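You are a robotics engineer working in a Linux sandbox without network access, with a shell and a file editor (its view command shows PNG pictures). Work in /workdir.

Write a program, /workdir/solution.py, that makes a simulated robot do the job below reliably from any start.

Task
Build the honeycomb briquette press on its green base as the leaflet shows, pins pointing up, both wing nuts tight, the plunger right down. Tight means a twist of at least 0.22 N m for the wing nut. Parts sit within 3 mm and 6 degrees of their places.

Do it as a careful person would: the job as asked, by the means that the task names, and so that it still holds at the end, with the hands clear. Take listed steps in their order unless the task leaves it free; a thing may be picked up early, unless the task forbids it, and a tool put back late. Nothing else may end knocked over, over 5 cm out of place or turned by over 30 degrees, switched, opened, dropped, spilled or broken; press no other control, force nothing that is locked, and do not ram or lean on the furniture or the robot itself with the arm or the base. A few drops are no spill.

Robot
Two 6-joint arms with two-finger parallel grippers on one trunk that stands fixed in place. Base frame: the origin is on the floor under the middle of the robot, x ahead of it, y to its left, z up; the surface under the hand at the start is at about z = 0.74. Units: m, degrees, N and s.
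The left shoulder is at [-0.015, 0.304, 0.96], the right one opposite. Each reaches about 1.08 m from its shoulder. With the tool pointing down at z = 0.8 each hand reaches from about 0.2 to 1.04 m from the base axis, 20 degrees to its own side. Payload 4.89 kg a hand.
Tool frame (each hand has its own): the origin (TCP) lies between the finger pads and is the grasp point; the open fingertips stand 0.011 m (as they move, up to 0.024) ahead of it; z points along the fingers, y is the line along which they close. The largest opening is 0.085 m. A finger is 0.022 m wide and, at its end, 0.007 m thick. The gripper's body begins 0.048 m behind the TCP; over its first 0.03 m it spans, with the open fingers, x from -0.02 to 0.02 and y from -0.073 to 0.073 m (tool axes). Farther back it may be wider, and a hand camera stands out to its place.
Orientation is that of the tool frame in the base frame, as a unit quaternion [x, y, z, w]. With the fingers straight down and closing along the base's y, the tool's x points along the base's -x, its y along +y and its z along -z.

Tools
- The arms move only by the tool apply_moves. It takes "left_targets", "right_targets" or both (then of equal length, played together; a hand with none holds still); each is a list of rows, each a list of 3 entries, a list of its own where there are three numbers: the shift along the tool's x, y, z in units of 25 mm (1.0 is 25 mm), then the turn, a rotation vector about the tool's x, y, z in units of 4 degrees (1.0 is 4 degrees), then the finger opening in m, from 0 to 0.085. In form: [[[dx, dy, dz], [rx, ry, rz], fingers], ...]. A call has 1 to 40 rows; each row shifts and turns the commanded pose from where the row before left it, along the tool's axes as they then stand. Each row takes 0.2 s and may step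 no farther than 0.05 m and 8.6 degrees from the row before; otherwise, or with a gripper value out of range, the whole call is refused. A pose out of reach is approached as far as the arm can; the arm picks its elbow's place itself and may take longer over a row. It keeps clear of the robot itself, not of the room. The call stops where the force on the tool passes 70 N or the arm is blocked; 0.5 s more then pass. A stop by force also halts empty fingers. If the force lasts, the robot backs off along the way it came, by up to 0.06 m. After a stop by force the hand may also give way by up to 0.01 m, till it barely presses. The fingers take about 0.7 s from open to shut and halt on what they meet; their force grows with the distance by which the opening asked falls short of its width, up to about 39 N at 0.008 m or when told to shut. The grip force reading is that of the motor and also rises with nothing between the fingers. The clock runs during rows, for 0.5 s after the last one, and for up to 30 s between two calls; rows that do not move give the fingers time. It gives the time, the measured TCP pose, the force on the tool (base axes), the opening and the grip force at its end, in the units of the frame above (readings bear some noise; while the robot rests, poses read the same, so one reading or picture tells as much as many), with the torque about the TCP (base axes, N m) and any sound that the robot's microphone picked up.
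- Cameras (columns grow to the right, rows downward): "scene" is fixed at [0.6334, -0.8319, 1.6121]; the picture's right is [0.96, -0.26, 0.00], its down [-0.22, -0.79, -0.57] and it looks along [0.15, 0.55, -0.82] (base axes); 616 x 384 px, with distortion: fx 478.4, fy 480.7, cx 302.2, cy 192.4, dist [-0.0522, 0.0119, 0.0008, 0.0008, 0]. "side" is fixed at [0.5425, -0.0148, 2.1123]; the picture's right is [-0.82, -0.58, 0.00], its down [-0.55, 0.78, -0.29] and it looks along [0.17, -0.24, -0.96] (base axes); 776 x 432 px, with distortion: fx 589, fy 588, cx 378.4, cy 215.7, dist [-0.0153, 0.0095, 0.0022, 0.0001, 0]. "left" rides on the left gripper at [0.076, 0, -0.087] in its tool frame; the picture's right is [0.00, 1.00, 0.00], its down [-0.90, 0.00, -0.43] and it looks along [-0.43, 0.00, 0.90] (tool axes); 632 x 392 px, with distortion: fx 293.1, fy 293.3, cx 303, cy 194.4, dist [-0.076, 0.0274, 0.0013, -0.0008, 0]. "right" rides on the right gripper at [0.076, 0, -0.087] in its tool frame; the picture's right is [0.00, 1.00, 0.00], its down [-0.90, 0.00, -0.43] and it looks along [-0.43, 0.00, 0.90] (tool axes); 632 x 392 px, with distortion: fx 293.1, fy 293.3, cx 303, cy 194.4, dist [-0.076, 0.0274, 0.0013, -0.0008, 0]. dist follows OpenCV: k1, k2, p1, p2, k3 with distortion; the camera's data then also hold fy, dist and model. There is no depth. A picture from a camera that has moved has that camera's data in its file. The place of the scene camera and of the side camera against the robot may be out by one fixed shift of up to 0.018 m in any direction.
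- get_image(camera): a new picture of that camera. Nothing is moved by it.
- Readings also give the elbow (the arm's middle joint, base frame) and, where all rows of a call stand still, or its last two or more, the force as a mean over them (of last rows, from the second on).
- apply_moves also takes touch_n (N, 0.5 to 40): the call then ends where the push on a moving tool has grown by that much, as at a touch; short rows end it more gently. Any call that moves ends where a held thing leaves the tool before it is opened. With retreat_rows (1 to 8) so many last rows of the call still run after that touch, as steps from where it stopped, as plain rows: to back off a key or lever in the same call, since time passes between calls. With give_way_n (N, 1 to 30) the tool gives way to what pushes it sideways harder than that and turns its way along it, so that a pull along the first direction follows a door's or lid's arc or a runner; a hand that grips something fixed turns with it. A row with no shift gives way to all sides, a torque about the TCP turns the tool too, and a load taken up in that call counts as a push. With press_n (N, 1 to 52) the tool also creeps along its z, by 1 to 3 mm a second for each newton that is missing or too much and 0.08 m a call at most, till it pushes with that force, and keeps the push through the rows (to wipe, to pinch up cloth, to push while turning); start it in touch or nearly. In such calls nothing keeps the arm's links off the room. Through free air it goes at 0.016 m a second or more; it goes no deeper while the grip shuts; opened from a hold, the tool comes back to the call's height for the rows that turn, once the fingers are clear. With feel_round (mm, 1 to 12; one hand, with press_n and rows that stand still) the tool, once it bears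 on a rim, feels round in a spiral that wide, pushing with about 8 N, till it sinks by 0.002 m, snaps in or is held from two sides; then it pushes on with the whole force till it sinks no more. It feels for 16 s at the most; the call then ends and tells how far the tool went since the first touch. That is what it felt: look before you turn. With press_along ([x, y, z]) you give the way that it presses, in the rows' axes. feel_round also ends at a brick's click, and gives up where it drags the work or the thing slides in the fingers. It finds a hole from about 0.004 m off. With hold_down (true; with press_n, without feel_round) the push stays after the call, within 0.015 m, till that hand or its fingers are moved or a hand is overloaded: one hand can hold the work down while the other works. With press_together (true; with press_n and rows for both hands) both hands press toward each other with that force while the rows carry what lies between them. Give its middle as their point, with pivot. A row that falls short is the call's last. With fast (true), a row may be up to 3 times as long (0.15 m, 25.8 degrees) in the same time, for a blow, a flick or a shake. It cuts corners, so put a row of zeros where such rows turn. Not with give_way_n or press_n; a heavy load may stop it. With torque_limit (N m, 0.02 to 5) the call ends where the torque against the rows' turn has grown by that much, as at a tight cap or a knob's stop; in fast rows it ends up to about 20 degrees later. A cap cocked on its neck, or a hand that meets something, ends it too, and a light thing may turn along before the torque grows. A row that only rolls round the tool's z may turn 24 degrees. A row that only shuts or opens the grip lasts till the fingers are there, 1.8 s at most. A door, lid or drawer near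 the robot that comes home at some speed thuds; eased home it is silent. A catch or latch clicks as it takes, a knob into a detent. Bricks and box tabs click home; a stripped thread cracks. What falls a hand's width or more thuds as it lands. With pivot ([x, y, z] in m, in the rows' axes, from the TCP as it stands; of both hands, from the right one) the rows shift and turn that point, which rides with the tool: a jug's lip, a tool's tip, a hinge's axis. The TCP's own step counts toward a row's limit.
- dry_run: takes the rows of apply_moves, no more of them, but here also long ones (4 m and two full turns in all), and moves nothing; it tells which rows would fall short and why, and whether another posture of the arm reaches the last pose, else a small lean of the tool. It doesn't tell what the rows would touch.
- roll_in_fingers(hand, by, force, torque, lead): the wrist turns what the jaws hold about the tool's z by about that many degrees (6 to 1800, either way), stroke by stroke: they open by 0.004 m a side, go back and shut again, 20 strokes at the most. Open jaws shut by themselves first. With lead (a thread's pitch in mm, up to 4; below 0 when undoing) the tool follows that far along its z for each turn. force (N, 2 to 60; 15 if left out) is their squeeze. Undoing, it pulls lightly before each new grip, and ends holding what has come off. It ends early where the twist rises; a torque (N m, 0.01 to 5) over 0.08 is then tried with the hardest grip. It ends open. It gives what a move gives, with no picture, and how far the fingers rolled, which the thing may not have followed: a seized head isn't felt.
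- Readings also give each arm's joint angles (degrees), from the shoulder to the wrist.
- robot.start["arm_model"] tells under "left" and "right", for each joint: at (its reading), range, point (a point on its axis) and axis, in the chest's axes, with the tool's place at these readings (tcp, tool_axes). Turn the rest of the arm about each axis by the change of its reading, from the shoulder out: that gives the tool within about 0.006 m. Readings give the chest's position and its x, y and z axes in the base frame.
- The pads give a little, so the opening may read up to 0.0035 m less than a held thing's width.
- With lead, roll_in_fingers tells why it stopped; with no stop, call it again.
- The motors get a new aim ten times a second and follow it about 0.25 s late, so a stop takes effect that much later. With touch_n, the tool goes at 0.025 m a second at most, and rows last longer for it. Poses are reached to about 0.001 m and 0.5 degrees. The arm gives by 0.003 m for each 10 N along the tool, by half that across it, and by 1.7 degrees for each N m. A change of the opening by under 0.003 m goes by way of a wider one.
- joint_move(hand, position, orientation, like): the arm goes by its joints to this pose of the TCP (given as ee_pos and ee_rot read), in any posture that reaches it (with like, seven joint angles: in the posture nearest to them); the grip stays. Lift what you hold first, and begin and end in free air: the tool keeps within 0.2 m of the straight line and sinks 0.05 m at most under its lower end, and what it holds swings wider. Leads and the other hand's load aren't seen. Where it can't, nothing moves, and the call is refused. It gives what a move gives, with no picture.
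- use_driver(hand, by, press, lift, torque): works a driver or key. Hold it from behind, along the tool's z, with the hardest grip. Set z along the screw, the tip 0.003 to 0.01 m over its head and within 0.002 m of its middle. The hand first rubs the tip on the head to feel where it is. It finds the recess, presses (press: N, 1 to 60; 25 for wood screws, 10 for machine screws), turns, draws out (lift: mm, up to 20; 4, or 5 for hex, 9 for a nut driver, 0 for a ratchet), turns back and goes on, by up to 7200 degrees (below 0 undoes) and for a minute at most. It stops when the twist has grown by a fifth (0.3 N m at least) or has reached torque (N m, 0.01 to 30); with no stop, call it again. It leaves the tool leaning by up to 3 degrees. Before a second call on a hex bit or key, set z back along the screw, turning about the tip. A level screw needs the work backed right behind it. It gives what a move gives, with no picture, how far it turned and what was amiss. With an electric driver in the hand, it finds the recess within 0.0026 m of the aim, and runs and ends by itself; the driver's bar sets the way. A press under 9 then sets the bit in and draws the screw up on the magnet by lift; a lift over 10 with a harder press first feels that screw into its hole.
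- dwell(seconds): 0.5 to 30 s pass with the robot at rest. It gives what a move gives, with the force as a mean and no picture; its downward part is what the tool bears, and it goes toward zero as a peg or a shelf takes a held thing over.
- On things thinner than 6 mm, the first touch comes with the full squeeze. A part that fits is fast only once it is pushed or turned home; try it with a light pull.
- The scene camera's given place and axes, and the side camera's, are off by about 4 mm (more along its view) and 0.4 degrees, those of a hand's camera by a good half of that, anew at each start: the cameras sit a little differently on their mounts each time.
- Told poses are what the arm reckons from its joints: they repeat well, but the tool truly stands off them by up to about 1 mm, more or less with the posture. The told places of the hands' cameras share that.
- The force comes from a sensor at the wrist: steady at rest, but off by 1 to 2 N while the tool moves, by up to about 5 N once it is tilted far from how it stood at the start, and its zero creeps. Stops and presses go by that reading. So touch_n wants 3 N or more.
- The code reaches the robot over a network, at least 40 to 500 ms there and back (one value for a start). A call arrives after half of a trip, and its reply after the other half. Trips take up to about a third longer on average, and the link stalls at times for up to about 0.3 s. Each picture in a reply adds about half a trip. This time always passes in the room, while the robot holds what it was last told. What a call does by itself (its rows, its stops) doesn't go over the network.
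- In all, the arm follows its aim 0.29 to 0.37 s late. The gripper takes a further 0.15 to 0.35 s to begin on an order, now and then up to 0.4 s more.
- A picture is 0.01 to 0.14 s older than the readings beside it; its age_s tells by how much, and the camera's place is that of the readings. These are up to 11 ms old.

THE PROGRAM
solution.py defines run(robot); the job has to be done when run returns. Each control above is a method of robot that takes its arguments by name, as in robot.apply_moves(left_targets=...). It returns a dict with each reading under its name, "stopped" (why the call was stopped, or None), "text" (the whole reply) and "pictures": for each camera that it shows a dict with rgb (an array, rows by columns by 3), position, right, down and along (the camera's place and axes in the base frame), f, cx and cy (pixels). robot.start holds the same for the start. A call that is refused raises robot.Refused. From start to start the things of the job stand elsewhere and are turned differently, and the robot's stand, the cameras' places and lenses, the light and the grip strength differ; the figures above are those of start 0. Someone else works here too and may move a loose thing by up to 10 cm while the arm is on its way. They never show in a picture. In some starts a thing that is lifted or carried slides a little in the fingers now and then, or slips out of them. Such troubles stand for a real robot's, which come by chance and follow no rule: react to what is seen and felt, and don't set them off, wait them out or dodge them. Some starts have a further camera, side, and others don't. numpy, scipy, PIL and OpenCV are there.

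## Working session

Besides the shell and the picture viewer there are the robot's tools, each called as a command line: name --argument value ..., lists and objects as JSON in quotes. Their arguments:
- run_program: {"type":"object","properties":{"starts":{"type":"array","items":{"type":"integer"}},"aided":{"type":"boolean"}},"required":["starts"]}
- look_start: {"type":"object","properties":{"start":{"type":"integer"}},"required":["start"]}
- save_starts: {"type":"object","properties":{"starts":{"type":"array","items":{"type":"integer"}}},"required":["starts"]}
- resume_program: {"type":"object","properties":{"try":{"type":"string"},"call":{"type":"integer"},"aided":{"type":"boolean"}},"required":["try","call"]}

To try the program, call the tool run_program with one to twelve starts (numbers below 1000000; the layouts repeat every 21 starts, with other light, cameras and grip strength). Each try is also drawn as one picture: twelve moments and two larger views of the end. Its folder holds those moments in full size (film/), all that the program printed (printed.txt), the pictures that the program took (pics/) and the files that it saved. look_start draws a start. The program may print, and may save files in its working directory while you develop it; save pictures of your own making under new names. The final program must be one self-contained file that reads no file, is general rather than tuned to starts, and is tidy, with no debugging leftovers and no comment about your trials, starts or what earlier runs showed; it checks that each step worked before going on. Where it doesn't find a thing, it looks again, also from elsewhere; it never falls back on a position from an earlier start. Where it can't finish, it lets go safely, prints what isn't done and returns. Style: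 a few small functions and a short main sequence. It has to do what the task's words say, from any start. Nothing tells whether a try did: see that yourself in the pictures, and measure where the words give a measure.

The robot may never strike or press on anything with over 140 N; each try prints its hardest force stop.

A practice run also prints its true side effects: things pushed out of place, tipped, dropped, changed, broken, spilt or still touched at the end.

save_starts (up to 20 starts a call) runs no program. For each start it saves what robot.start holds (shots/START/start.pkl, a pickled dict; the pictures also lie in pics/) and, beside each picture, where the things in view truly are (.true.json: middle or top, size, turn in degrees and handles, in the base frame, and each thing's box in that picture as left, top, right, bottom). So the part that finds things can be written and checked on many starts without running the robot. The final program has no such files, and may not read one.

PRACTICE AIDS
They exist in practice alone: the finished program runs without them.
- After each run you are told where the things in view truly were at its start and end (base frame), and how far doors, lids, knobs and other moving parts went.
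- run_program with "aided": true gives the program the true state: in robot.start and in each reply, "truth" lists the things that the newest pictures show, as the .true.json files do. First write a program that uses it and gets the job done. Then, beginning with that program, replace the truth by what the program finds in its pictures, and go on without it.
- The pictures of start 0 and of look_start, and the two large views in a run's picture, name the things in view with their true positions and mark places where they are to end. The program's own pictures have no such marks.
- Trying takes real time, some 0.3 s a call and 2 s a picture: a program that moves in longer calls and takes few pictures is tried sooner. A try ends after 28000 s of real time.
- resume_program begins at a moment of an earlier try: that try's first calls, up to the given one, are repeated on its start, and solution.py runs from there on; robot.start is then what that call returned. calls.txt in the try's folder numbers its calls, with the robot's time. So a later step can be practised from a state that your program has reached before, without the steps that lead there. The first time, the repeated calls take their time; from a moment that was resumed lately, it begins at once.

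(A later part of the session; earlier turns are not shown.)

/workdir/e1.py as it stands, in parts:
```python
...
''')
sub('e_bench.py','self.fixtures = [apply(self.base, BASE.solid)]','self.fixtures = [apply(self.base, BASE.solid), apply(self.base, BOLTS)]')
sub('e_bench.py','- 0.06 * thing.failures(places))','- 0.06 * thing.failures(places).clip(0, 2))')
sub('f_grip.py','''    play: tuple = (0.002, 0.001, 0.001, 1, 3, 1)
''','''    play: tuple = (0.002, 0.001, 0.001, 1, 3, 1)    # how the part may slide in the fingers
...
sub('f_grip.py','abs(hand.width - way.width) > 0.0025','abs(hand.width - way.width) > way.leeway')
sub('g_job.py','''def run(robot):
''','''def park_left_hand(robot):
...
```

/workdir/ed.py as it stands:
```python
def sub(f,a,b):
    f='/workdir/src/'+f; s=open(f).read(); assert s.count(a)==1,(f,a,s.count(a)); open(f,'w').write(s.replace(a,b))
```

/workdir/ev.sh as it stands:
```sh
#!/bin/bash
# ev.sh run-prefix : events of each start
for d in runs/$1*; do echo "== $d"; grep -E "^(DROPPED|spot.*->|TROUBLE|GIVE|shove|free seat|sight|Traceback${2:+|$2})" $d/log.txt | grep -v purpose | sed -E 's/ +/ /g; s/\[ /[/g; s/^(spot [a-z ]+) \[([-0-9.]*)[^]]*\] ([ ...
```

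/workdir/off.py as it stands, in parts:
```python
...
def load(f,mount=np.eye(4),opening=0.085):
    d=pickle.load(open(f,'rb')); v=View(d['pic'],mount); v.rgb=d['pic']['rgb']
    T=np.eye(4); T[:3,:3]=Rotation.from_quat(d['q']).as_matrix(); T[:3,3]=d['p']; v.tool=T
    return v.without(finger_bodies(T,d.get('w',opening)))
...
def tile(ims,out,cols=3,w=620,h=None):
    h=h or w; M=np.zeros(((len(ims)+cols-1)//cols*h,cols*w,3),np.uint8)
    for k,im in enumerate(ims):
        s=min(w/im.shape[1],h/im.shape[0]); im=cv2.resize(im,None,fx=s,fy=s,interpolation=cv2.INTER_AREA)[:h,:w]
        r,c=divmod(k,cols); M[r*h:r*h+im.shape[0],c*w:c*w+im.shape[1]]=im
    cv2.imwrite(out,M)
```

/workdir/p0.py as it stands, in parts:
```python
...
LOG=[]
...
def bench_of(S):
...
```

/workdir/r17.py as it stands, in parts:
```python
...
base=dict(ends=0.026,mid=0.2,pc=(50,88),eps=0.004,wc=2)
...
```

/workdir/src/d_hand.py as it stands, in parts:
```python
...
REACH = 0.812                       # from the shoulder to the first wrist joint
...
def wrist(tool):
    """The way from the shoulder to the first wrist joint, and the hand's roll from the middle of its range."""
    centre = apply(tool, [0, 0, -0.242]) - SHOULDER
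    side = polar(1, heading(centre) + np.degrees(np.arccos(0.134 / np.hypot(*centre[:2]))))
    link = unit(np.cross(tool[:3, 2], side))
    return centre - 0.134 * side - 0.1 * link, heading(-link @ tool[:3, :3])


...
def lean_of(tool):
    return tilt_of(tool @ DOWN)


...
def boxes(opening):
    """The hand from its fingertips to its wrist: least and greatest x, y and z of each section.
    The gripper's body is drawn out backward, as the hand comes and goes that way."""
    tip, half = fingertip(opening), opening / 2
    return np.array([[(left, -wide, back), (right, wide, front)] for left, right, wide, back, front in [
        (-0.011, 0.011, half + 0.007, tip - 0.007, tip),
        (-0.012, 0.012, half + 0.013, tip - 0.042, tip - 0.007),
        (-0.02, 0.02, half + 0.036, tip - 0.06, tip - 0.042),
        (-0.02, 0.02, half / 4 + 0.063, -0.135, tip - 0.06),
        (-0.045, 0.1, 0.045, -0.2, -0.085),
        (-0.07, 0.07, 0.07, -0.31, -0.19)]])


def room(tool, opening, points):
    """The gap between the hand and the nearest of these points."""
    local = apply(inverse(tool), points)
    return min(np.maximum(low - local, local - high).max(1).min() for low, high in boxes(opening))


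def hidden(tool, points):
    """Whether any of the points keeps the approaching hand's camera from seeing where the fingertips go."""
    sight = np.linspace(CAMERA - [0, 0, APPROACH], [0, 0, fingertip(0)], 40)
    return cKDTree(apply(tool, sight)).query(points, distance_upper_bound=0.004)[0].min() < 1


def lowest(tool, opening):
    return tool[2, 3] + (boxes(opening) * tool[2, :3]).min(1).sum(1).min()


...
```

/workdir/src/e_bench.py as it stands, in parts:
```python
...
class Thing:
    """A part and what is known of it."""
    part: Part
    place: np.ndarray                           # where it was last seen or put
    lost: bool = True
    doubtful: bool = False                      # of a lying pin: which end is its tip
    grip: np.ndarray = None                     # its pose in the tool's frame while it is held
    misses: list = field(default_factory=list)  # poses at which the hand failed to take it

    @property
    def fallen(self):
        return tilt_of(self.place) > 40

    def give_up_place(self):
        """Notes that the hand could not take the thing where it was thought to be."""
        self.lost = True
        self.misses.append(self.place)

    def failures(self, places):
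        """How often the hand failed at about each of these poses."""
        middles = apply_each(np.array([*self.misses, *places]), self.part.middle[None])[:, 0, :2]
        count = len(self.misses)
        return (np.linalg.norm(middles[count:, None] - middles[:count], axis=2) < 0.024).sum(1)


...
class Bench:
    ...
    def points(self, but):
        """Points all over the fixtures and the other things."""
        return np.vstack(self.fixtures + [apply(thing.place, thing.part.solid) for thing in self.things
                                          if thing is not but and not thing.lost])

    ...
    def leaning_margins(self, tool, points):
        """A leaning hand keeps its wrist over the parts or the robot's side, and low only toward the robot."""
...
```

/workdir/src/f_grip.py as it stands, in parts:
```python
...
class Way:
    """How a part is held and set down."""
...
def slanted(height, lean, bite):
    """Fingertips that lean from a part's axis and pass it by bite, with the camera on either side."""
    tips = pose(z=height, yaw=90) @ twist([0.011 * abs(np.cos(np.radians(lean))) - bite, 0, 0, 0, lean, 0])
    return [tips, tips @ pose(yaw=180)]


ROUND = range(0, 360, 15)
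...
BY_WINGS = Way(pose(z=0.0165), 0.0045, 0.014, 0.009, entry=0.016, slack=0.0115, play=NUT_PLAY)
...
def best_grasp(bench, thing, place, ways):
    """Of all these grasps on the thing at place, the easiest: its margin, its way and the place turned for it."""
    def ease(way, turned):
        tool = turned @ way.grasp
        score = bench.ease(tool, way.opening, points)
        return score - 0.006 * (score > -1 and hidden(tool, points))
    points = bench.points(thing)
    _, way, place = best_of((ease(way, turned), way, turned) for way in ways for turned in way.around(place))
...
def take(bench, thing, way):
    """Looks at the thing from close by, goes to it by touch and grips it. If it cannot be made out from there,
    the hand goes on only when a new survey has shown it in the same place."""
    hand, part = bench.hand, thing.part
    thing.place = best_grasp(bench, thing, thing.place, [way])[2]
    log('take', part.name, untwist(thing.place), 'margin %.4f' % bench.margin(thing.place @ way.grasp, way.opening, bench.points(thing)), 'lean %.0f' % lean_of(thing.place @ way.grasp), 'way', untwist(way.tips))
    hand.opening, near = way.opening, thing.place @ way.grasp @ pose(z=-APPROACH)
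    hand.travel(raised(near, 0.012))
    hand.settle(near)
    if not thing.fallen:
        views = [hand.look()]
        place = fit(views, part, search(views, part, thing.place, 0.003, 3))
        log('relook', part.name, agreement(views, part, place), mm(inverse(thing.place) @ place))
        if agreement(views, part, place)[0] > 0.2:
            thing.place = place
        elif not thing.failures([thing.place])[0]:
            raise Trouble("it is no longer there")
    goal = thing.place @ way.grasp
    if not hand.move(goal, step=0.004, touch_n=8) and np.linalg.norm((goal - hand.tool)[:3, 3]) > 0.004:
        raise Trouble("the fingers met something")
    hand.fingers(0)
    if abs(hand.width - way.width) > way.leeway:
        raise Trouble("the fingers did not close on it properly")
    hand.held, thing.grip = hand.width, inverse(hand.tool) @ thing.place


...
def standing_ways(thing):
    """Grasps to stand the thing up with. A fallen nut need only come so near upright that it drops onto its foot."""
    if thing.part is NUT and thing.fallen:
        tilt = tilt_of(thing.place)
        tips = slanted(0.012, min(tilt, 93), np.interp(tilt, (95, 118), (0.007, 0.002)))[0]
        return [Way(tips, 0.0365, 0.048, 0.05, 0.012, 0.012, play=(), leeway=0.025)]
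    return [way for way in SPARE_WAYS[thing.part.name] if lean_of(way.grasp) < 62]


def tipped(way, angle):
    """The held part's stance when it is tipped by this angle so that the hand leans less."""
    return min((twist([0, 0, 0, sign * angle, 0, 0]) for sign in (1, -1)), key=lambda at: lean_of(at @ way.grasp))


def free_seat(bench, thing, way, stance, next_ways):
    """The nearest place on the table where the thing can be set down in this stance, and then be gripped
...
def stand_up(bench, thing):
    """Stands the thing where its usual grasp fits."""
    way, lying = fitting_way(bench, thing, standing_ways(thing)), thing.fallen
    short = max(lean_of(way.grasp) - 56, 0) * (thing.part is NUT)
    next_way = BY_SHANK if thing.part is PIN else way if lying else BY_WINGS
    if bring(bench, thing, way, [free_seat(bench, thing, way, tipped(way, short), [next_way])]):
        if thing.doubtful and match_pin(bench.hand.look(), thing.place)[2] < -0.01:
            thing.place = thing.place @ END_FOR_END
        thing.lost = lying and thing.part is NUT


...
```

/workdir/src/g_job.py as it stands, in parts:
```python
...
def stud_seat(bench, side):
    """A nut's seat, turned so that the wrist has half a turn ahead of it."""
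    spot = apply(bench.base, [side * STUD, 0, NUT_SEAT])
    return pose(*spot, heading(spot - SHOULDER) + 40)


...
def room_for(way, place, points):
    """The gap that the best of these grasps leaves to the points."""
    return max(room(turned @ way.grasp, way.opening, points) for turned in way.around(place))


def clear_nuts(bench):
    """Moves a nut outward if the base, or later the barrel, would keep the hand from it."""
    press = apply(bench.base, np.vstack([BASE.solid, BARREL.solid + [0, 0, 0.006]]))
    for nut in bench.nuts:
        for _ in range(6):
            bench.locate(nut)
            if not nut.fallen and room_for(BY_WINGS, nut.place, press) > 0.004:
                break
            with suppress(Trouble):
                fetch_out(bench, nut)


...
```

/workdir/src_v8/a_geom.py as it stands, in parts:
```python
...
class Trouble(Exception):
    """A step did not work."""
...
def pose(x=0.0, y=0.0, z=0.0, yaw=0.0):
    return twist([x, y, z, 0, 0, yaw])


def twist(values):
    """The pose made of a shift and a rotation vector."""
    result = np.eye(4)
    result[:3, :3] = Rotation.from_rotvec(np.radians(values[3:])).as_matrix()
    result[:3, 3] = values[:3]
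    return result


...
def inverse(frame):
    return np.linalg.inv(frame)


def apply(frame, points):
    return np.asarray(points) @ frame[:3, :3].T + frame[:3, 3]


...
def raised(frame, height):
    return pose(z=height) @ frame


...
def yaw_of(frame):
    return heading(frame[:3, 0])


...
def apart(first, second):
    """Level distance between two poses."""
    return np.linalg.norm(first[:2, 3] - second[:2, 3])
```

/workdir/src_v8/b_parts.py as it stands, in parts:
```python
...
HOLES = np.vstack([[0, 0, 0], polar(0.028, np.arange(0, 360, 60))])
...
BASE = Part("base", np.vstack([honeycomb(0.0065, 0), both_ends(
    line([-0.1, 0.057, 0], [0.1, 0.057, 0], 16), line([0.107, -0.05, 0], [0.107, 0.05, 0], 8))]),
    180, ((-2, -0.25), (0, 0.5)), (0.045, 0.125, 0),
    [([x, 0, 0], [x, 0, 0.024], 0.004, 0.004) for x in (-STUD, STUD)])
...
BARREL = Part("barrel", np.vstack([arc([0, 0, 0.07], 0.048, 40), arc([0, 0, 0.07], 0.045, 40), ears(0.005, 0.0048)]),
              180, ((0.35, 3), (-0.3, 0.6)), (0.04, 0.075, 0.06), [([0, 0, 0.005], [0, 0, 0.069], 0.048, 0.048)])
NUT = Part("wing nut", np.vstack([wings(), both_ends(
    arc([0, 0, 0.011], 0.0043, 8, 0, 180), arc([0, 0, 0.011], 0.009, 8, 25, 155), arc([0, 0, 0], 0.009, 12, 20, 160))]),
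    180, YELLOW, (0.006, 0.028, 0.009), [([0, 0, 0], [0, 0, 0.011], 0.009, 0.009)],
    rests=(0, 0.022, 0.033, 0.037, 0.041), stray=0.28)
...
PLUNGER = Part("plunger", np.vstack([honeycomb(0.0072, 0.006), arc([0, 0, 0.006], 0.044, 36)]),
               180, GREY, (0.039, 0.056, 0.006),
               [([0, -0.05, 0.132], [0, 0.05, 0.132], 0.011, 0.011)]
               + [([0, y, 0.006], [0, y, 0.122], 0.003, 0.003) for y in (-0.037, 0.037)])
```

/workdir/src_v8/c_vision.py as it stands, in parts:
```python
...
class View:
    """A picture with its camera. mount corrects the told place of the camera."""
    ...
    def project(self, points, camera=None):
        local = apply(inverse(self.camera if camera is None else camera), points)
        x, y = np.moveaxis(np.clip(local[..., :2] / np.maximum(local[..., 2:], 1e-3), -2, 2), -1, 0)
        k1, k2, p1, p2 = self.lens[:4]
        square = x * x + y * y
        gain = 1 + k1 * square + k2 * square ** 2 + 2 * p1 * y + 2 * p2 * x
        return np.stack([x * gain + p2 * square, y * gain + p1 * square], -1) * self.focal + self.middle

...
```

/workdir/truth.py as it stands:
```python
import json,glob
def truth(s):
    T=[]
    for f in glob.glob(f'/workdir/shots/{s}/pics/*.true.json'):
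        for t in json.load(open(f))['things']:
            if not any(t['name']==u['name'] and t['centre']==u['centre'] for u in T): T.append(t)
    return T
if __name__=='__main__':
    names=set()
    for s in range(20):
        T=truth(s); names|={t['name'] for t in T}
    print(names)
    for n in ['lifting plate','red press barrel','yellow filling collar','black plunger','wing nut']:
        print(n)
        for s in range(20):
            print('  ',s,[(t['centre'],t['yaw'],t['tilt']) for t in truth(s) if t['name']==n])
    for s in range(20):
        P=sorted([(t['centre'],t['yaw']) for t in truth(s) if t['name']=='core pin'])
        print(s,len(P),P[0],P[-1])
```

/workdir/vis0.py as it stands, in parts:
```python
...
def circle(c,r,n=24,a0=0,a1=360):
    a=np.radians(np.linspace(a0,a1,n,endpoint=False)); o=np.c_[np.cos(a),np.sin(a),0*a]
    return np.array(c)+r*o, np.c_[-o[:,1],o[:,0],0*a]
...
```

```bash
cd /workdir; ./ev.sh 025 "fitting|lowered.*XX" | cut -c1-120; grep -c "stops so far" runs/025*/log.txt
```

```text
== runs/025_start29
DROPPED wing nut 0.75 [0.843 -0.352 0.803 -0.232 -0.233 37]
spot wing nut 0.58 0.52 tilt 1 -> [0.863 -0.391 0.761 0. 0. 2.865]
DROPPED wing nut 0.88 [0.715 -0.472 0.804 0.105 -0.141 35]
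spot wing nut 0.53 0.49 tilt 1 -> [0.737 -0.488 0.761 0. 0. 34]
DROPPED wing nut 0.88 [0.715 -0.472 0.804 -0.121 0.113 35]
spot wing nut 0.3 0.51 tilt 90 -> [0.724 -0.545 0.747 59 71 45]
fitting wing nut -0.019 0.036
fitting wing nut 0.001 0.036
free seat 0.006 [0.655 -0.529 0.748 -81 43 -43]
TROUBLE wing nut the fingers met something
spot wing nut 0.23 0.46 tilt 89 -> [0.724 -0.545 0.748 56 72 43]
spot wing nut 0.31 0.48 tilt 90 -> [0.724 -0.545 0.748 63 69 51]
spot wing nut 0.35 0.49 tilt 89 -> [0.725 -0.544 0.749 63 68 51 ]
fitting wing nut -0.019 0.036
fitting wing nut 0.001 0.036
free seat 0.006 [0.655 -0.529 0.748 -81 42 -43]
TROUBLE wing nut the fingers met something
spot wing nut 0.19 0.39 tilt 89 -> [0.724 -0.545 0.747 60 69 47]
spot wing nut 0.27 0.41 tilt 89 -> [0.725 -0.545 0.749 68 65 59]
spot wing nut 0.28 0.44 tilt 90 -> [0.725 -0.544 0.749 64 68 51]
fitting wing nut 0.001 0.036
free seat 0.006 [0.655 -0.529 0.748 -82 42 -42]
TROUBLE wing nut the fingers met something
spot wing nut 0.16 0.38 tilt 87 -> [0.725 -0.545 0.747 55 71 43]
spot wing nut 0.25 0.41 tilt 91 -> [0.725 -0.545 0.749 65 69 53]
spot wing nut 0.28 0.43 tilt 90 -> [0.725 -0.544 0.748 64 68 52]
shove wing nut 0.001 [0.700 -0.552 0.765 102 147 0. ] [0.758 -0.531 0.765 102 147 0. ]
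spot wing nut 0.17 0.37 tilt 86 -> [0.725 -0.543 0.746 56 67 39]
spot wing nut 0.26 0.42 tilt 90 -> [0.725 -0.545 0.749 61 70 50]
spot wing nut 0.3 0.44 tilt 89 -> [0.725 -0.544 0.748 63 68 51]
fitting wing nut -0.019 0.036
fitting wing nut 0.001 0.036
free seat 0.006 [0.655 -0.529 0.748 -81 42 -42]
TROUBLE wing nut the fingers met something
spot wing nut 0.15 0.39 tilt 87 -> [0.725 -0.545 0.746 54 71 42]
spot wing nut 0.26 0.41 tilt 89 -> [0.725 -0.544 0.748 -75 69 -87]
spot wing nut 0.29 0.43 tilt 90 -> [0.725 -0.544 0.749 64 68 51]
fitting wing nut -0.019 0.036
fitting wing nut 0.001 0.036
free seat 0.006 [0.655 -0.529 0.748 -82 42 -42 ]
TROUBLE wing nut the fingers met something
spot wing nut 0.17 0.39 tilt 88 -> [0.725 -0.544 0.747 58 69 44]
spot wing nut 0.23 0.43 tilt 89 -> [0.725 -0.544 0.749 64 67 51]
spot wing nut 0.3 0.43 tilt 89 -> [0.725 -0.545 0.748 -77 67 -88]
fitting wing nut 0.001 0.036
free seat 0.006 [0.655 -0.529 0.748 -81 42 -43]
TROUBLE wing nut the fingers met something
spot wing nut 0.18 0.39 tilt 89 -> [0.725 -0.545 0.748 58 71 46]
spot wing nut 0.26 0.41 tilt 90 -> [0.725 -0.544 0.749 66 67 51]
spot wing nut 0.29 0.43 tilt 91 -> [0.724 -0.545 0.748 64 69 51]
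shove wing nut 0.001 [0.699 -0.552 0.765 102 148 0. ] [0.757 -0.531 0.765 102 148 0. ]
spot wing nut 0.17 0.38 tilt 87 -> [0.725 -0.544 0.747 58 68 42]
spot wing nut 0.27 0.37 tilt 89 -> [0.726 -0.541 0.748 62 67 41]
spot wing nut 0.29 0.44 tilt 90 -> [0.725 -0.544 0.749 64 69 50]
fitting wing nut -0.019 0.036
fitting wing nut 0.001 0.036
free seat 0.006 [0.655 -0.529 0.748 -82 43 -42]
TROUBLE wing nut the fingers met something
spot wing nut 0.15 0.38 tilt 87 -> [0.725 -0.544 0.747 56 69 42]
spot wing nut 0.28 0.38 tilt 88 -> [0.726 -0.541 0.748 62 65 43]
spot wing nut 0.29 0.42 tilt 90 -> [0.725 -0.544 0.749 66 67 53]
fitting wing nut -0.019 0.036
fitting wing nut 0.001 0.036
free seat 0.006 [0.655 -0.529 0.748 -82 43 -43]
TROUBLE wing nut the fingers met something
spot wing nut 0.17 0.38 tilt 88 -> [0.725 -0.544 0.747 59 68 43]
spot wing nut 0.27 0.42 tilt 90 -> [0.725 -0.545 0.748 64 68 53]
spot wing nut 0.3 0.44 tilt 90 -> [0.724 -0.545 0.748 61 70 48]
fitting wing nut 0.001 0.036
free seat 0.006 [0.655 -0.529 0.748 -82 42 -42]
TROUBLE wing nut the fingers met something
spot wing nut 0.15 0.38 tilt 87 -> [0.725 -0.543 0.746 58 67 41]
spot wing nut 0.27 0.42 tilt 89 -> [0.725 -0.544 0.748 64 67 51]
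spot wing nut 0.29 0.44 tilt 89 -> [0.725 -0.544 0.749 62 68 50]
shove wing nut 0.001 [0.7 -0.552 0.765 103 147 0. ] [0.758 -0.531 0.765 103 147 0. ]
GIVE UP the wing nut cannot be picked up
== runs/025_start30
fitting wing nut 0.003 0.004
free seat 0.006 [0.869 -0.459 0.742 0. 0. 134]
TROUBLE wing nut it slipped out of the fingers
spot wing nut 0.39 0.59 tilt 72 -> [0.836 -0.459 0.748 -20 -73 60]
fitting wing nut -0.019 0.036
fitting wing nut -0.000 0.028
free seat 0.006 [0.860 -0.493 0.749 -66 34 -47]
TROUBLE wing nut the fingers met something
spot wing nut 0.24 0.53 tilt 72 -> [0.836 -0.459 0.748 -20 -73 60]
fitting wing nut -0.020 0.036
fitting wing nut -0.000 0.028
free seat 0.006 [0.860 -0.493 0.749 -66 34 -47]
spot wing nut 0.44 0.58 tilt 88 -> [0.878 -0.509 0.748 -65 60 -28]
fitting wing nut 0.015 0.036
free seat -0.004 [0.666 -0.287 0.746 27 20 72]
fitting wing nut 0.015 0.028
free seat 0.006 [0.880 -0.491 0.749 -14 117 -121]
TROUBLE wing nut it slipped out of the fingers
spot wing nut 0.41 0.52 tilt 92 -> [0.874 -0.491 0.749 9.176 -113 -103]
fitting wing nut 0.013 0.036
free seat -0.004 [0.665 -0.287 0.746 30 23 72]
fitting wing nut 0.015 0.041
free seat 0.006 [0.862 -0.479 0.749 -37 107 -103]
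spot wing nut 0.48 0.62 tilt 90 -> [0.850 -0.482 0.748 90 -8.281 29 ]
fitting wing nut -0.005 0.036
fitting wing nut 0.015 0.037
free seat 0.006 [0.859 -0.493 0.748 -80 47 -47]
spot lifting plate 0.67 0.7 tilt 3 -> [0.813 -0.375 0.767 -3.950 -1.081 -135]
spot wing nut 0.4 0.59 tilt 88 -> [0.862 -0.494 0.747 52 111 128]
DROPPED wing nut 0.72 [0.931 -0.381 0.805 0.351 -0.191 -52]
spot wing nut 0.44 0.58 tilt 89 -> [0.926 -0.405 0.747 36 115 -122]
fitting wing nut 0.000 0.036
free seat -0.002 [0.781 -0.285 0.746 31 12 43]
fitting wing nut 0.014 0.026
free seat 0.006 [0.920 -0.393 0.748 -31 107 -109]
spot wing nut 0.43 0.61 tilt 91 -> [0.919 -0.392 0.748 92 6.993 35]
fitting wing nut 0.009 0.036
free seat -0.002 [0.780 -0.284 0.746 33 13 43]
fitting wing nut 0.013 0.039
free seat 0.006 [0.918 -0.394 0.749 -39 103 -102]
spot wing nut 0.37 0.52 tilt 89 -> [0.924 -0.400 0.748 12 -118 119]
fitting wing nut -0.001 0.036
fitting wing nut 0.014 0.030
free seat 0.006 [0.918 -0.395 0.748 -40 101 -102]
spot wing nut 0.49 0.57 tilt 89 -> [0.918 -0.395 0.748 80 37 13]
fitting wing nut 0.012 0.036
free seat -0.002 [0.781 -0.285 0.746 31 12 43]
fitting wing nut 0.014 0.040
free seat 0.006 [0.918 -0.395 0.748 -43 97 -99]
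spot wing nut 0.5 0.56 tilt 89 -> [0.918 -0.396 0.748 -63 95 -112]
fitting wing nut 0.011 0.036
free seat -0.002 [0.781 -0.285 0.746 31 12 43]
fitting wing nut 0.013 0.040
free seat 0.006 [0.932 -0.412 0.748 -86 -24 25]
spot wing nut 0.64 0.59 tilt 1 -> [0.943 -0.409 0.739 0. 0. -29]
fitting wing nut 0.009 0.036
free seat -0.001 [0.781 -0.285 0.746 30 12 43]
spot wing nut 0.6 0.56 tilt 1 -> [0.779 -0.283 0.739 0. 0. 63]
DROPPED wing nut 0.88 [0.740 -0.324 0.805 0.237 -0.128 53]
spot wing nut 0.44 0.53 tilt 73 -> [0.773 -0.271 0.748 -76 3.885 54]
fitting wing nut -0.006 0.036
fitting wing nut 0.004 0.040
free seat 0.006 [0.792 -0.239 0.749 -33 84 -113]
spot wing nut 0.36 0.6 tilt 97 -> [0.791 -0.239 0.75 93 46 63]
fitting wing nut 0.007 0.036
free seat -0.002 [0.780 -0.284 0.747 35 14 43]
fitting wing nut 0.013 0.040
free seat 0.006 [0.810 -0.248 0.750 -77 -69 61]
spot wing nut 0.65 0.63 tilt 1 -> [0.811 -0.260 0.739 0. 0. -63]
DROPPED wing nut 0.88 [0.750 -0.436 0.804 -0.026 0.043 38]
spot wing nut 0.58 0.53 tilt 0 -> [0.736 -0.389 0.761 0. 0. -64]
fitting wing nut 0.005 0.037
free seat 0.006 [0.742 -0.501 0.742 0. 0. 134]
== runs/025_start31
fitting wing nut 0.015 0.004
free seat 0.006 [0.897 -0.431 0.741 0. 0. 134]
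DROPPED wing nut 0.92 [0.876 -0.312 0.804 -0.049 -0.356 47]
spot wing nut 0.34 0.54 tilt 89 -> [0.888 -0.337 0.769 -26 95 -77]
fitting wing nut -0.011 0.036
fitting wing nut 0.001 0.040
free seat 0.006 [0.935 -0.283 0.748 -44 -96 98 ]
spot wing nut 0.37 0.62 tilt 91 -> [0.932 -0.284 0.747 69 -61 -31]
fitting wing nut 0.004 0.036
free seat 0.006 [0.709 -0.327 0.746 33 13 43]
spot wing nut 0.58 0.53 tilt 1 -> [0.703 -0.320 0.739 0. 0. -67 ]
DROPPED wing nut 0.83 [0.750 -0.436 0.804 0.223 -0.14 38]
spot wing nut 0.5 0.49 tilt 16 -> [0.775 -0.453 0.761 0. 0. 38]
DROPPED wing nut 0.83 [0.751 -0.437 0.804 -0.234 0.117 38]
spot wing nut 0.38 0.47 tilt 179 -> [0.781 -0.468 0.785 143 -108 -1.112]
spot wing nut 0.42 0.48 tilt 179 -> [0.781 -0.468 0.785 -107 -143 -1.372]
fitting wing nut -0.170 0.036
fitting wing nut 0.005 0.036
free seat -0.178 [0.784 -0.459 0.765 -7.679 -179 1.436]
shove wing nut -0.002 [0.820 -0.461 0.784 115 138 0. ] [0.759 -0.472 0.784 115 138 0. ]
spot wing nut 0.36 0.52 tilt 91 -> [0.728 -0.483 0.748 67 -65 -42]
fitting wing nut 0.000 0.036
free seat 0.006 [0.655 -0.410 0.746 34 4.468 14]
TROUBLE wing nut it slipped out of the fingers
spot wing nut 0.34 0.51 tilt 90 -> [0.634 -0.41 0.748 -75 -79 101]
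fitting wing nut 0.015 0.036
free seat 0.006 [0.655 -0.410 0.746 33 4.403 14]
spot wing nut 0.57 0.51 tilt 1 -> [0.655 -0.406 0.739 0. 0. 34]
runs/025_start29/log.txt:0
runs/025_start30/log.txt:0
runs/025_start31/log.txt:0
```

```bash
cd /workdir; grep -n -B9 -A3 "TROUBLE wing nut the fingers met" runs/025_start29/log.txt | head -30 | cut -c1-230; grep -A4 "^shove" runs/025_start29/log.txt | head -6 | cut -c1-230; grep -E "^spot plunger|^review|plunger gap" runs/025_start29/log.txt | cut -c1-200; grep -n -B9 -A1 "TROUBLE wing nut" runs/025_start30/log.txt | cut -c1-210 | head -50
```

```text
467-fitting wing nut -0.0198 0.0365
468-fitting wing nut 0.0011 0.0367
469-free seat 0.006 [  0.6555  -0.5294   0.7486 -81.9169  43.1463 -43.4145]
470-take wing nut [  0.7248  -0.5453   0.7479 -63.769   76.6364 -77.1128] margin 0.0011 lean 0 way [ -0.0075   0.004    0.0104  88.033  -19.8976  20.0213]
471-  #357 apply 23  t837.5 [0.7357, -0.5402, 0.8085] F [1.0, -0.8, 0.8] T [0.14, 0.14, -0.01] w 0.0428 0.1 q6 53.5 
472-  #358 apply 2  t838.6 [0.7364, -0.5394, 0.8041] F [0.5, -0.4, 0.6] T [0.07, 0.07, -0.01] w 0.0428 0.1 q6 53.5 
473-  #359 apply 2  t839.8 [0.7357, -0.54, 0.8002] F [0.8, -0.9, 0.9] T [0.14, 0.12, 0.0] w 0.0428 0.0 q6 53.5 
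474-  #360 apply 2  t840.9 [0.737, -0.54, 0.7979] F [0.4, -1.7, 4.2] T [0.02, 0.04, -0.04] w 0.0428 0.0 q6 53.6 
475-  #361 apply 9 {'touch_n': 8} t842.1 [0.7378, -0.5401, 0.7973] F [1.0, 0.7, 1.8] T [-0.1, 0.09, 0.03] w 0.0428 0.0 q6 53.8 stopped in row 3 (right hand): TOUCH
476:TROUBLE wing nut the fingers met something
477-  #362 apply 2  t843.9 [0.7371, -0.5398, 0.7976] F [1.3, -1.3, 3.2] T [0.07, 0.12, -0.01] w 0.0468 0.1 q6 53.8 
478-  #363 apply 6  t845.8 [0.737, -0.5392, 0.8469] F [1.4, -0.5, -0.4] T [0.09, 0.19, -0.02] w 0.0468 0.1 q6 53.7 
479-  #364 apply 15  t849.5 [0.8068, -0.4397, 1.0118] F [0.9, -0.9, 0.6] T [0.15, 0.1, 0.0] w 0.0848 0.1 q6 33.4 
--
530-fitting wing nut -0.0192 0.0365
531-fitting wing nut 0.0016 0.0366
532-free seat 0.006 [  0.6555  -0.5295   0.7486 -81.5379  42.5873 -43.2606]
533-take wing nut [  0.7252  -0.5447   0.7495 -63.6122  75.9128 -77.113 ] margin 0.0016 lean 0 way [ -0.0075   0.004    0.0104  87.5503 -19.4707  19.7785]
534-  #412 apply 21  t998.7 [0.7368, -0.5388, 0.8101] F [1.0, -0.2, 0.6] T [0.04, 0.14, 0.01] w 0.0428 0.0 q6 53.7 
535-  #413 apply 2  t999.8 [0.7367, -0.5388, 0.8062] F [0.8, -0.6, 0.9] T [0.11, 0.12, 0.0] w 0.0428 0.1 q6 53.7 
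536-  #414 apply 2  t1000.9 [0.7368, -0.5387, 0.8021] F [1.2, -0.5, 0.7] T [0.1, 0.17, 0.0] w 0.0428 0.2 q6 53.7 
537-  #415 apply 2  t1002.0 [0.7366, -0.5389, 0.7991] F [1.0, 0.1, 0.5] T [0.0, 0.15, -0.01] w 0.0428 0.1 q6 53.7 
538-  #416 apply 9 {'touch_n': 8} t1003.2 [0.737, -0.539, 0.7977] F [1.1, -0.3, 1.4] T [0.05, 0.17, -0.02] w 0.0428 0.1 q6 53.9 stopped in row 3 (right hand): TOUCH
539:TROUBLE wing nut the fingers met something
540-  #417 apply 2  t1005.1 [0.7371, -0.5391, 0.7978] F [0.8, -0.4, 0.8] T [0.08, 0.12, 0.01] w 0.0468 0.0 q6 53.8 
541-  #418 apply 6  t1007.0 [0.7372, -0.5393, 0.8475] F [2.0, -0.9, -0.7] T [0.17, 0.28, 0.0] w 0.0468 0.0 q6 53.8 
542-  #419 apply 15  t1010.7 [0.8054, -0.4396, 1.0118] F [0.9, -0.2, 0.6] T [0.03, 0.13, 0.01] w 0.0848 0.0 q6 32.8 
--
592-spot wing nut [0.28 0.18 0.14 0.13] 0.44 [ 0.725  -0.5448  0.7492 64.1575 68.5446 51.8068] tilt 90 -> [ 0.725  -0.5448  0.7492 64.1575 68.5446 51.8068]
593-fitting wing nut 0.0015 0.0365
shove wing nut 0.0018571235903573208 [  0.7001  -0.5527   0.7656 102.6538 147.8587   0.    ] [  0.7582  -0.531    0.7656 102.6538 147.8587   0.    ]
  #522 apply 21  t1333.8 [0.7013, -0.5533, 0.7972] F [1.3, -0.9, 5.6] T [-0.13, 0.01, 0.01] w 0.0 17.8 q6 45.9 
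  #523 apply 9 {'touch_n': 6} t1334.9 [0.7012, -0.5531, 0.797] F [1.0, 0.1, 3.0] T [-0.07, 0.08, 0.02] w 0.0 18.2 q6 45.8 stopped in row 3 (right hand): TOUCH
  #524 apply 3  t1336.2 [0.7007, -0.5532, 0.8471] F [1.6, -0.1, -0.3] T [0.03, 0.22, -0.02] w 0.0 18.3 q6 45.7 
  #525 apply 16  t1340.1 [0.8079, -0.4389, 1.0104] F [1.6, -0.5, 0.1] T [0.09, 0.22, 0.0] w 0.0852 0.0 q6 33.6 
--
spot plunger 0.7897482968626413 [  0.709   -0.6135   0.7396   0.       0.     -65.1412]
review [0.86 0.82 0.86 0.74 0.48 0.41 0.63 0.61 0.58 0.57 0.49 0.42 0.39]
review [0.61 0.83 0.87 0.75 0.48 0.41 0.43 0.54 0.49 0.38 0.45 0.42 0.51]
plunger gap 0.016631808444249205
34-  #23 apply 2  t88.1 [0.8409, -0.4635, 0.8099] F [0.4, -0.4, 0.7] T [0.07, 0.04, 0.0] w 0.0101 0.0 q6 90.8 
35-  #24 picture
36-relook wing nut [0.5985] [0.2 0.7 0.0 | 0.0 0.0 -1.3]
37-  #25 apply 9 {'touch_n': 8} t91.5 [0.8406, -0.4635, 0.7793] F [0.3, 0.6, 0.3] T [-0.09, 0.04, 0.0] w 0.0101 0.2 q6 91.8 
38-  #26 apply 2  t93.3 [0.8406, -0.4635, 0.7794] F [0.0, -0.2, 0.3] T [0.01, 0.01, 0.0] w 0.0044 30.4 q6 91.8 
39-easiest wing nut [  0.8695  -0.4594   0.742    0.       0.     134.7734] margin 0.0101 roll 146
40-  #27 apply 5  t95.4 [0.8408, -0.4636, 0.7944] F [0.5, -0.7, -0.4] T [0.1, 0.08, -0.01] w 0.0044 30.7 q6 91.8 
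41-route wing nut foot 0.800 31
42-  #28 apply 35  t98.0 [0.844, -0.4666, 0.8413] F [0.4, -0.5, 0.3] T [0.08, 0.05, 0.0] w 0.0 27.5 q6 65.9 stopped in row 7 (right hand): the held thing left the tool; the commanded pose is now the measured on
43:TROUBLE wing nut it slipped out of the fingers
44-LOST wing nut [  0.8406  -0.4459   0.8018   0.2793  -0.2733 -79.1289]
--
64-fitting wing nut -0.0199 0.0365
65-fitting wing nut -0.0005 0.0286
66-free seat 0.006 [  0.8607  -0.4936   0.7491 -66.2707  34.9887 -47.8431]
67-take wing nut [  0.8362  -0.4595   0.7484 -47.8946 -67.8465  92.7725] margin -0.0005 lean 0 way [  -0.0071    0.0037    0.0095    4.1442 -104.0533  142.2811]
68-  #47 apply 23  t162.8 [0.8291, -0.4692, 0.8125] F [0.0, -0.7, 0.4] T [0.11, -0.01, 0.0] w 0.0349 0.0 q6 61.0 
69-  #48 apply 2  t164.2 [0.8288, -0.4693, 0.809] F [0.8, -0.6, -0.1] T [0.1, 0.11, 0.0] w 0.0349 0.1 q6 61.0 
70-  #49 apply 2  t165.6 [0.829, -0.4694, 0.8046] F [0.6, -0.5, 0.3] T [0.08, 0.08, 0.01] w 0.0349 0.1 q6 61.0 
71-  #50 apply 2  t167.0 [0.8289, -0.4692, 0.8011] F [0.2, -0.3, 0.5] T [0.05, 0.03, 0.02] w 0.0349 0.1 q6 61.0 
72-  #51 apply 9 {'touch_n': 8} t169.5 [0.8295, -0.4695, 0.7826] F [0.4, -0.2, 1.5] T [0.01, 0.09, 0.02] w 0.0349 0.0 q6 61.0 stopped in row 8 (right hand): TOUCH
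73:TROUBLE wing nut the fingers met something
74-  #52 apply 2  t171.3 [0.8299, -0.4698, 0.7829] F [2.3, -0.9, 0.6] T [-0.07, -0.01, 0.02] w 0.0384 0.1 q6 61.0 
--
139-  #102 apply 2  t338.0 [0.8852, -0.4983, 0.8072] F [1.0, 0.4, 0.5] T [-0.05, 0.14, 0.0] w 0.0353 0.0 q6 45.0 
140-  #103 apply 2  t339.5 [0.885, -0.4985, 0.8025] F [0.4, -0.3, 0.2] T [0.06, 0.05, 0.0] w 0.0353 0.0 q6 45.0 
141-  #104 apply 2  t340.9 [0.8851, -0.4984, 0.7983] F [0.9, -0.2, 0.8] T [0.04, 0.14, 0.0] w 0.0353 0.1 q6 45.5 
142-  #105 apply 9 {'touch_n': 8} t343.8 [0.8859, -0.4986, 0.7679] F [0.6, -0.1, 0.0] T [0.02, 0.09, 0.01] w 0.0353 0.1 q6 45.5 
143-  #106 apply 2  t345.8 [0.8859, -0.4986, 0.768] F [0.4, -0.2, 0.3] T [0.02, 0.08, -0.01] w 0.0235 34.0 q6 45.6 
144-easiest wing nut [   0.8808   -0.4912    0.749   -14.4193  117.5563 -121.8777] margin 0.0116 roll -151
145-  #107 apply 5  t347.8 [0.886, -0.4985, 0.7833] F [0.6, -0.3, -0.8] T [0.04, 0.09, -0.01] w 0.0235 33.6 q6 45.5 
146-route wing nut foot 0.780 15
147-  #108 apply 17  t350.1 [0.8875, -0.4986, 0.8085] F [0.0, -0.4, -0.1] T [0.06, 0.0, 0.0] w 0.0 26.2 q6 75.5 stopped in row 7 (right hand): the held thing left the tool; the commanded pose is now the measure
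148:TROUBLE wing nut it slipped out of the fingers
149-LOST wing nut [  0.8755  -0.5047   0.7894 -67.736   68.014  -71.1007]
--
587-  #440 picture
588-relook wing nut [0.5829] [-0.4 0.8 0.0 | 0.0 0.0 0.9]
589-  #441 apply 9 {'touch_n': 8} t1239.8 [0.9444, -0.3946, 0.7803] F [0.1, -0.2, 0.5] T [0.02, 0.0, 0.0] w 0.0141 0.1 q6 68.2 
590-  #442 apply 2  t1241.7 [0.9444, -0.3946, 0.7804] F [-0.3, -0.4, 0.8] T [0.06, -0.04, 0.0] w 0.0044 30.7 q6 68.2 
591-easiest wing nut [ 0.8757 -0.3123  0.7729  0.      0.     47.5185] margin 0.0019 roll 49
592-  #443 apply 5  t1243.7 [0.9444, -0.3945, 0.7953] F [-0.2, 0.1, -0.4] T [-0.03, -0.04, -0.02] w 0.0044 30.7 q6 68.2 
593-route wing nut foot 0.803 17
594-  #444 apply 17  t1246.0 [0.9317, -0.3809, 0.8459] F [0.1, 0.8, -0.1] T [-0.11, 0.01, -0.02] w 0.0 27.6 q6 46.1 stopped in row 7 (right hand): the held thing left the tool; the commanded pose is now the mea
595-DROPPED wing nut 0.72 [  0.9316  -0.381    0.8054   0.3512  -0.191  -52.3046]
596:TROUBLE wing nut dropped on purpose
597-LOST wing nut [  0.9316  -0.381    0.8054   0.3512  -0.191  -52.3046]
--
932-  #712 picture
933-relook wing nut [0.5371] [-0.0 0.7 0.0 | 0.0 0.0 -0.4]
```

```bash
cd /workdir && cat > s8.py <<'E'
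exec(open('p0.py').read())
from off import tile
ims=[]
for S in (0,5,15,9):
    s=pickle.load(open(f'shots/{S}/start.pkl','rb'))
    for cam,side in (('scene','right'),('side','left')):
        if cam not in s['pictures']: continue
        v=View(s['pictures'][cam]); tool=pose(*s[side+'_ee_pos']); tool[:3,:3]=Rotation.from_quat(s[side+'_ee_rot']).as_matrix()
        if cam=='side': continue
        c=v.project(apply(tool,[[0,0,-0.08]]))[0]; k=5; h=55
        M=np.array([[k,0,k*(h-c[0])],[0,k,k*(h-c[1])]])
        im=cv2.warpAffine((255*(s['pictures'][cam]['rgb'][:,:,::-1]/255.)**0.55).astype(np.uint8),M,(2*h*k,2*h*k),flags=cv2.INTER_CUBIC)
        for x,col in ((-0.045,(0,0,255)),(-0.06,(0,255,255)),(0,(0,255,0)),(0.076,(255,0,0))):
            for z in np.arange(0,-0.2,-0.02):
                u=(v.project(apply(tool,[[x,0,z]]))[0]-c+h)*k; cv2.circle(im,tuple(u.round().astype(int)),2,col,-1)
        ims.append(im)
tile(ims,'v/a.png',2,550,550)
E
python3 s8.py
```

```text
(no output)
```

View /workdir/v/a.png

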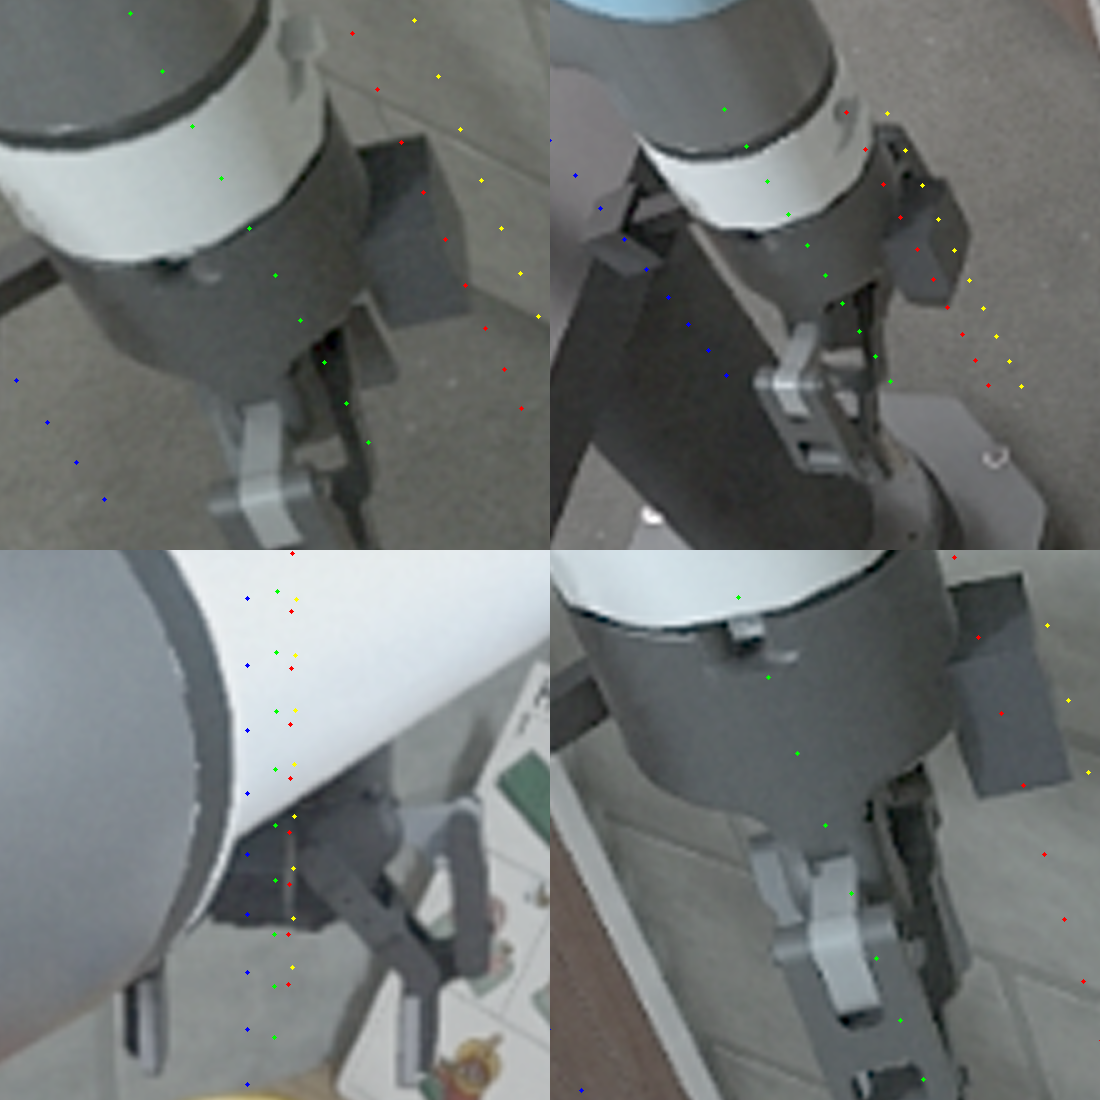

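```bash
cd /workdir && python3 - <<'E'
from ed import sub
sub('d_hand.py','''        (-0.045, 0.1, 0.045, -0.2, -0.085),
''','''        (-0.06, 0, 0.025, -0.2, -0.078),
        (-0.045, 0.1, 0.045, -0.2, -0.085),
''')
E
cat > s9.py <<'E'
exec(open('p0.py').read())
for S,early in ((9,0),(9,1),(2,0),(0,1),(7,0),(7,1)):
    b=bench_of(S); 
    if not early:
        b.barrel.place=raised(b.base,0.006)
        for p,h in zip(b.pins,HOLES): p.place=b.base@pose(*h[:2],-0.014)
    n=b.nuts[0]; pts=np.vstack([b.points(n),apply(raised(b.base, 0.006), BARREL.solid)])
    for lean in (56,50,45):
        way=Way(slanted(0.012,89,0.007)[0], 0.0365, 0.048, 0.05, 0.012, 0.012, play=(), leeway=0.025)
        try: s=free_seat(b,n,way,tipped(way,89-lean),[way])
        except Trouble: s=twist(LOG[-1][2])
        t=s@way.grasp; w,roll=wrist(t)
        print(S,early,lean,'%.1f'%(1e3*LOG[-1][1]),(inverse(b.base)@s)[:2,3],'reach %.0f roll %.0f low %.1f room %.1f'%(1e3*(REACH-np.linalg.norm(w)),roll,1e3*(lowest(t,0.048)-b.table[2,3]),1e3*room(t,0.048,pts)),1e3*np.array(b.leaning_margins(t,pts)),'gap %.1f'%(1e3*cKDTree(pts[:,:2]).query(apply(s,NUT.surface)[:,:2])[0].min()))
E
OMP_NUM_THREADS=1 timeout 550 python3 s9.py
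```

```text
9 0 56 1.2 [-0.143  0.075] reach 212 roll -30 low 4.9 room 1.2 [  2.088  67.538 105.198] gap 27.3
9 0 50 5.9 [-0.146  0.077] reach 344 roll -64 low 5.0 room 7.5 [  5.927  50.965 194.42 ] gap 24.0
9 0 45 6.0 [-0.148  0.02 ] reach 386 roll -107 low 5.1 room 15.7 [  7.909  12.852 220.1  ] gap 20.6
9 1 56 -4.8 [-0.043  0.165] reach 420 roll 167 low 4.9 room 2.2 [-0.399 -4.817 93.925] gap 4.0
9 1 50 -4.8 [-0.043  0.166] reach 424 roll 166 low 5.0 room 2.9 [  4.648   9.691 104.406] gap 3.2
9 1 45 -3.0 [ 0.044 -0.153] reach 60 roll 111 low 5.1 room -0.8 [-2.999  8.921 15.942] gap 79.3
2 0 56 -0.2 [-0.16   0.046] reach 402 roll 153 low 4.9 room -0.2 [ 28.305   0.306 158.482] gap 32.4
2 0 50 4.0 [0.097 0.126] reach 280 roll 162 low 5.0 room 7.1 [ 8.929 24.616 71.278] gap 16.8
2 0 45 6.0 [-0.148  0.02 ] reach 386 roll -107 low 5.1 room 15.7 [  7.909  12.852 144.079] gap 20.6
0 1 56 -6.9 [-0.145  0.037] reach 300 roll -57 low 4.9 room -3.6 [ -6.855  40.68  107.595] gap 14.6
0 1 50 -3.4 [-0.147  0.   ] reach 373 roll -106 low 5.0 room 1.0 [ 0.746 -3.421 57.826] gap 16.4
0 1 45 -0.3 [-0.148  0.   ] reach 368 roll -107 low 5.1 room -0.3 [ 5.409 13.579 64.903] gap 16.7
7 0 56 1.3 [-0.14   0.066] reach 398 roll 150 low 4.9 room 1.3 [ 23.455   4.074 123.582] gap 13.0
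7 0 50 5.9 [-0.146  0.077] reach 344 roll -64 low 5.0 room 7.5 [  5.927  50.965 168.17 ] gap 24.0
7 0 45 6.0 [-0.148  0.02 ] reach 386 roll -107 low 5.1 room 15.7 [  7.909  12.852 199.135] gap 20.6
7 1 56 -7.6 [-0.157  0.035] reach 56 roll 1 low 4.9 room -7.6 [ 0.967 78.943 49.806] gap 0.5
7 1 50 -2.7 [-0.147 -0.02 ] reach 354 roll -105 low 5.0 room 3.4 [-2.066 -2.707 75.714] gap 21.2
7 1 45 0.8 [-0.148 -0.02 ] reach 350 roll -106 low 5.1 room 0.8 [ 2.434 14.26  79.708] gap 20.6
```

```bash
cd /workdir && python3 - <<'E'
from ed import sub
sub('f_grip.py','min(tilt, 93)','min(tilt, 92)') 
sub('f_grip.py','lean_of(way.grasp) - 56','lean_of(way.grasp) - 52')
sub('g_job.py','''            if not nut.fallen and room_for(BY_WINGS, nut.place, press) > 0.004:
''','''            if room_for(BY_WINGS, pose(*nut.place[:2, 3], bench.table[2, 3], yaw_of(nut.place)), press) > 0.004:
''')
sub('e_bench.py','''    misses: list = field(default_factory=list)  # poses at which the hand failed to take it
''','''    misses: list = field(default_factory=list)  # poses at which the hand failed to take it
    balks: list = field(default_factory=list)   # grasps on the way to which the hand met something
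''')
sub('f_grip.py','''        return score - 0.006 * (score > -1 and hidden(tool, points))
''','''        balks = sum(apart(tool, balk) < 0.03 and tool[:3, 0] @ balk[:3, 0] > 0.8 for balk in thing.balks)
        return score - 0.006 * (balks + (score > -1 and hidden(tool, points)))
''')
sub('f_grip.py','''        raise Trouble("the fingers met something")
''','''        thing.balks.append(goal)
        raise Trouble("the hand met something")
''')
E
cat > s10.py <<'E'
exec(open('p0.py').read())
# margins of the ordinary grasps in all layouts
for S in range(20):
    b=bench_of(S); out=[]
    press=apply(b.base, np.vstack([BASE.solid, BARREL.solid + [0, 0, 0.006]]))
    b.barrel.place=raised(b.base,0.006)
    for p,h in zip(b.pins,HOLES): p.place=b.base@pose(*h[:2],-0.014)
    points = apply(b.plunger.place, PLUNGER.solid)
    places = [stud_seat(b, side) @ pose(yaw=yaw) for side in (-1, 1) for yaw in ROUND]
    g1=min(room(place @ BY_WINGS.grasp, BY_WINGS.opening, points) for place in places); g2=[room_for(BY_WINGS, nut.place, points) for nut in b.nuts]
    print(S,'gap studs %.0f nuts'%(1e3*g1),(1e3*np.array(g2)).round(),'clear',[round(1e3*room_for(BY_WINGS,n.place,press)) for n in b.nuts],'take',[round(1e3*best_grasp(b,n,n.place,[BY_WINGS])[0]) for n in b.nuts])
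E
OMP_NUM_THREADS=1 python3 s10.py
```

```text
0 gap studs -5 nuts [32. 26.] clear [54, 7] take [15, 7]
1 gap studs 17 nuts [ 36. 128.] clear [5, -1] take [5, -1]
2 gap studs 17 nuts [119.  94.] clear [-18, 25] take [-18, 14]
3 gap studs 17 nuts [ 49. 100.] clear [29, -19] take [15, -19]
4 gap studs 7 nuts [70. 22.] clear [29, 27] take [15, 15]
5 gap studs 17 nuts [-2. 56.] clear [54, -1] take [-2, -1]
6 gap studs 70 nuts [89. 44.] clear [4, 31] take [4, 15]
7 gap studs 17 nuts [89.  6.] clear [-20, 33] take [-20, 6]
8 gap studs 17 nuts [21. 65.] clear [7, 32] take [7, 15]
9 gap studs 6 nuts [74. 16.] clear [13, -10] take [12, -10]
10 gap studs 17 nuts [112.  54.] clear [-10, 17] take [-10, 15]
11 gap studs 17 nuts [75. 60.] clear [-1, 36] take [-1, 15]
12 gap studs 35 nuts [95. 26.] clear [21, 1] take [13, 1]
13 gap studs 48 nuts [ 89. 156.] clear [54, 27] take [3, 13]
14 gap studs 17 nuts [77. 11.] clear [1, 17] take [1, 11]
15 gap studs 17 nuts [111.  47.] clear [2, 27] take [2, 15]
16 gap studs 17 nuts [111. 105.] clear [-20, 5] take [-20, 5]
17 gap studs 17 nuts [75. 11.] clear [-15, 7] take [-15, 1]
18 gap studs 17 nuts [79.  2.] clear [-10, -8] take [-10, -8]
19 gap studs 28 nuts [ 73. 108.] clear [-14, 39] take [-14, 3]
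```

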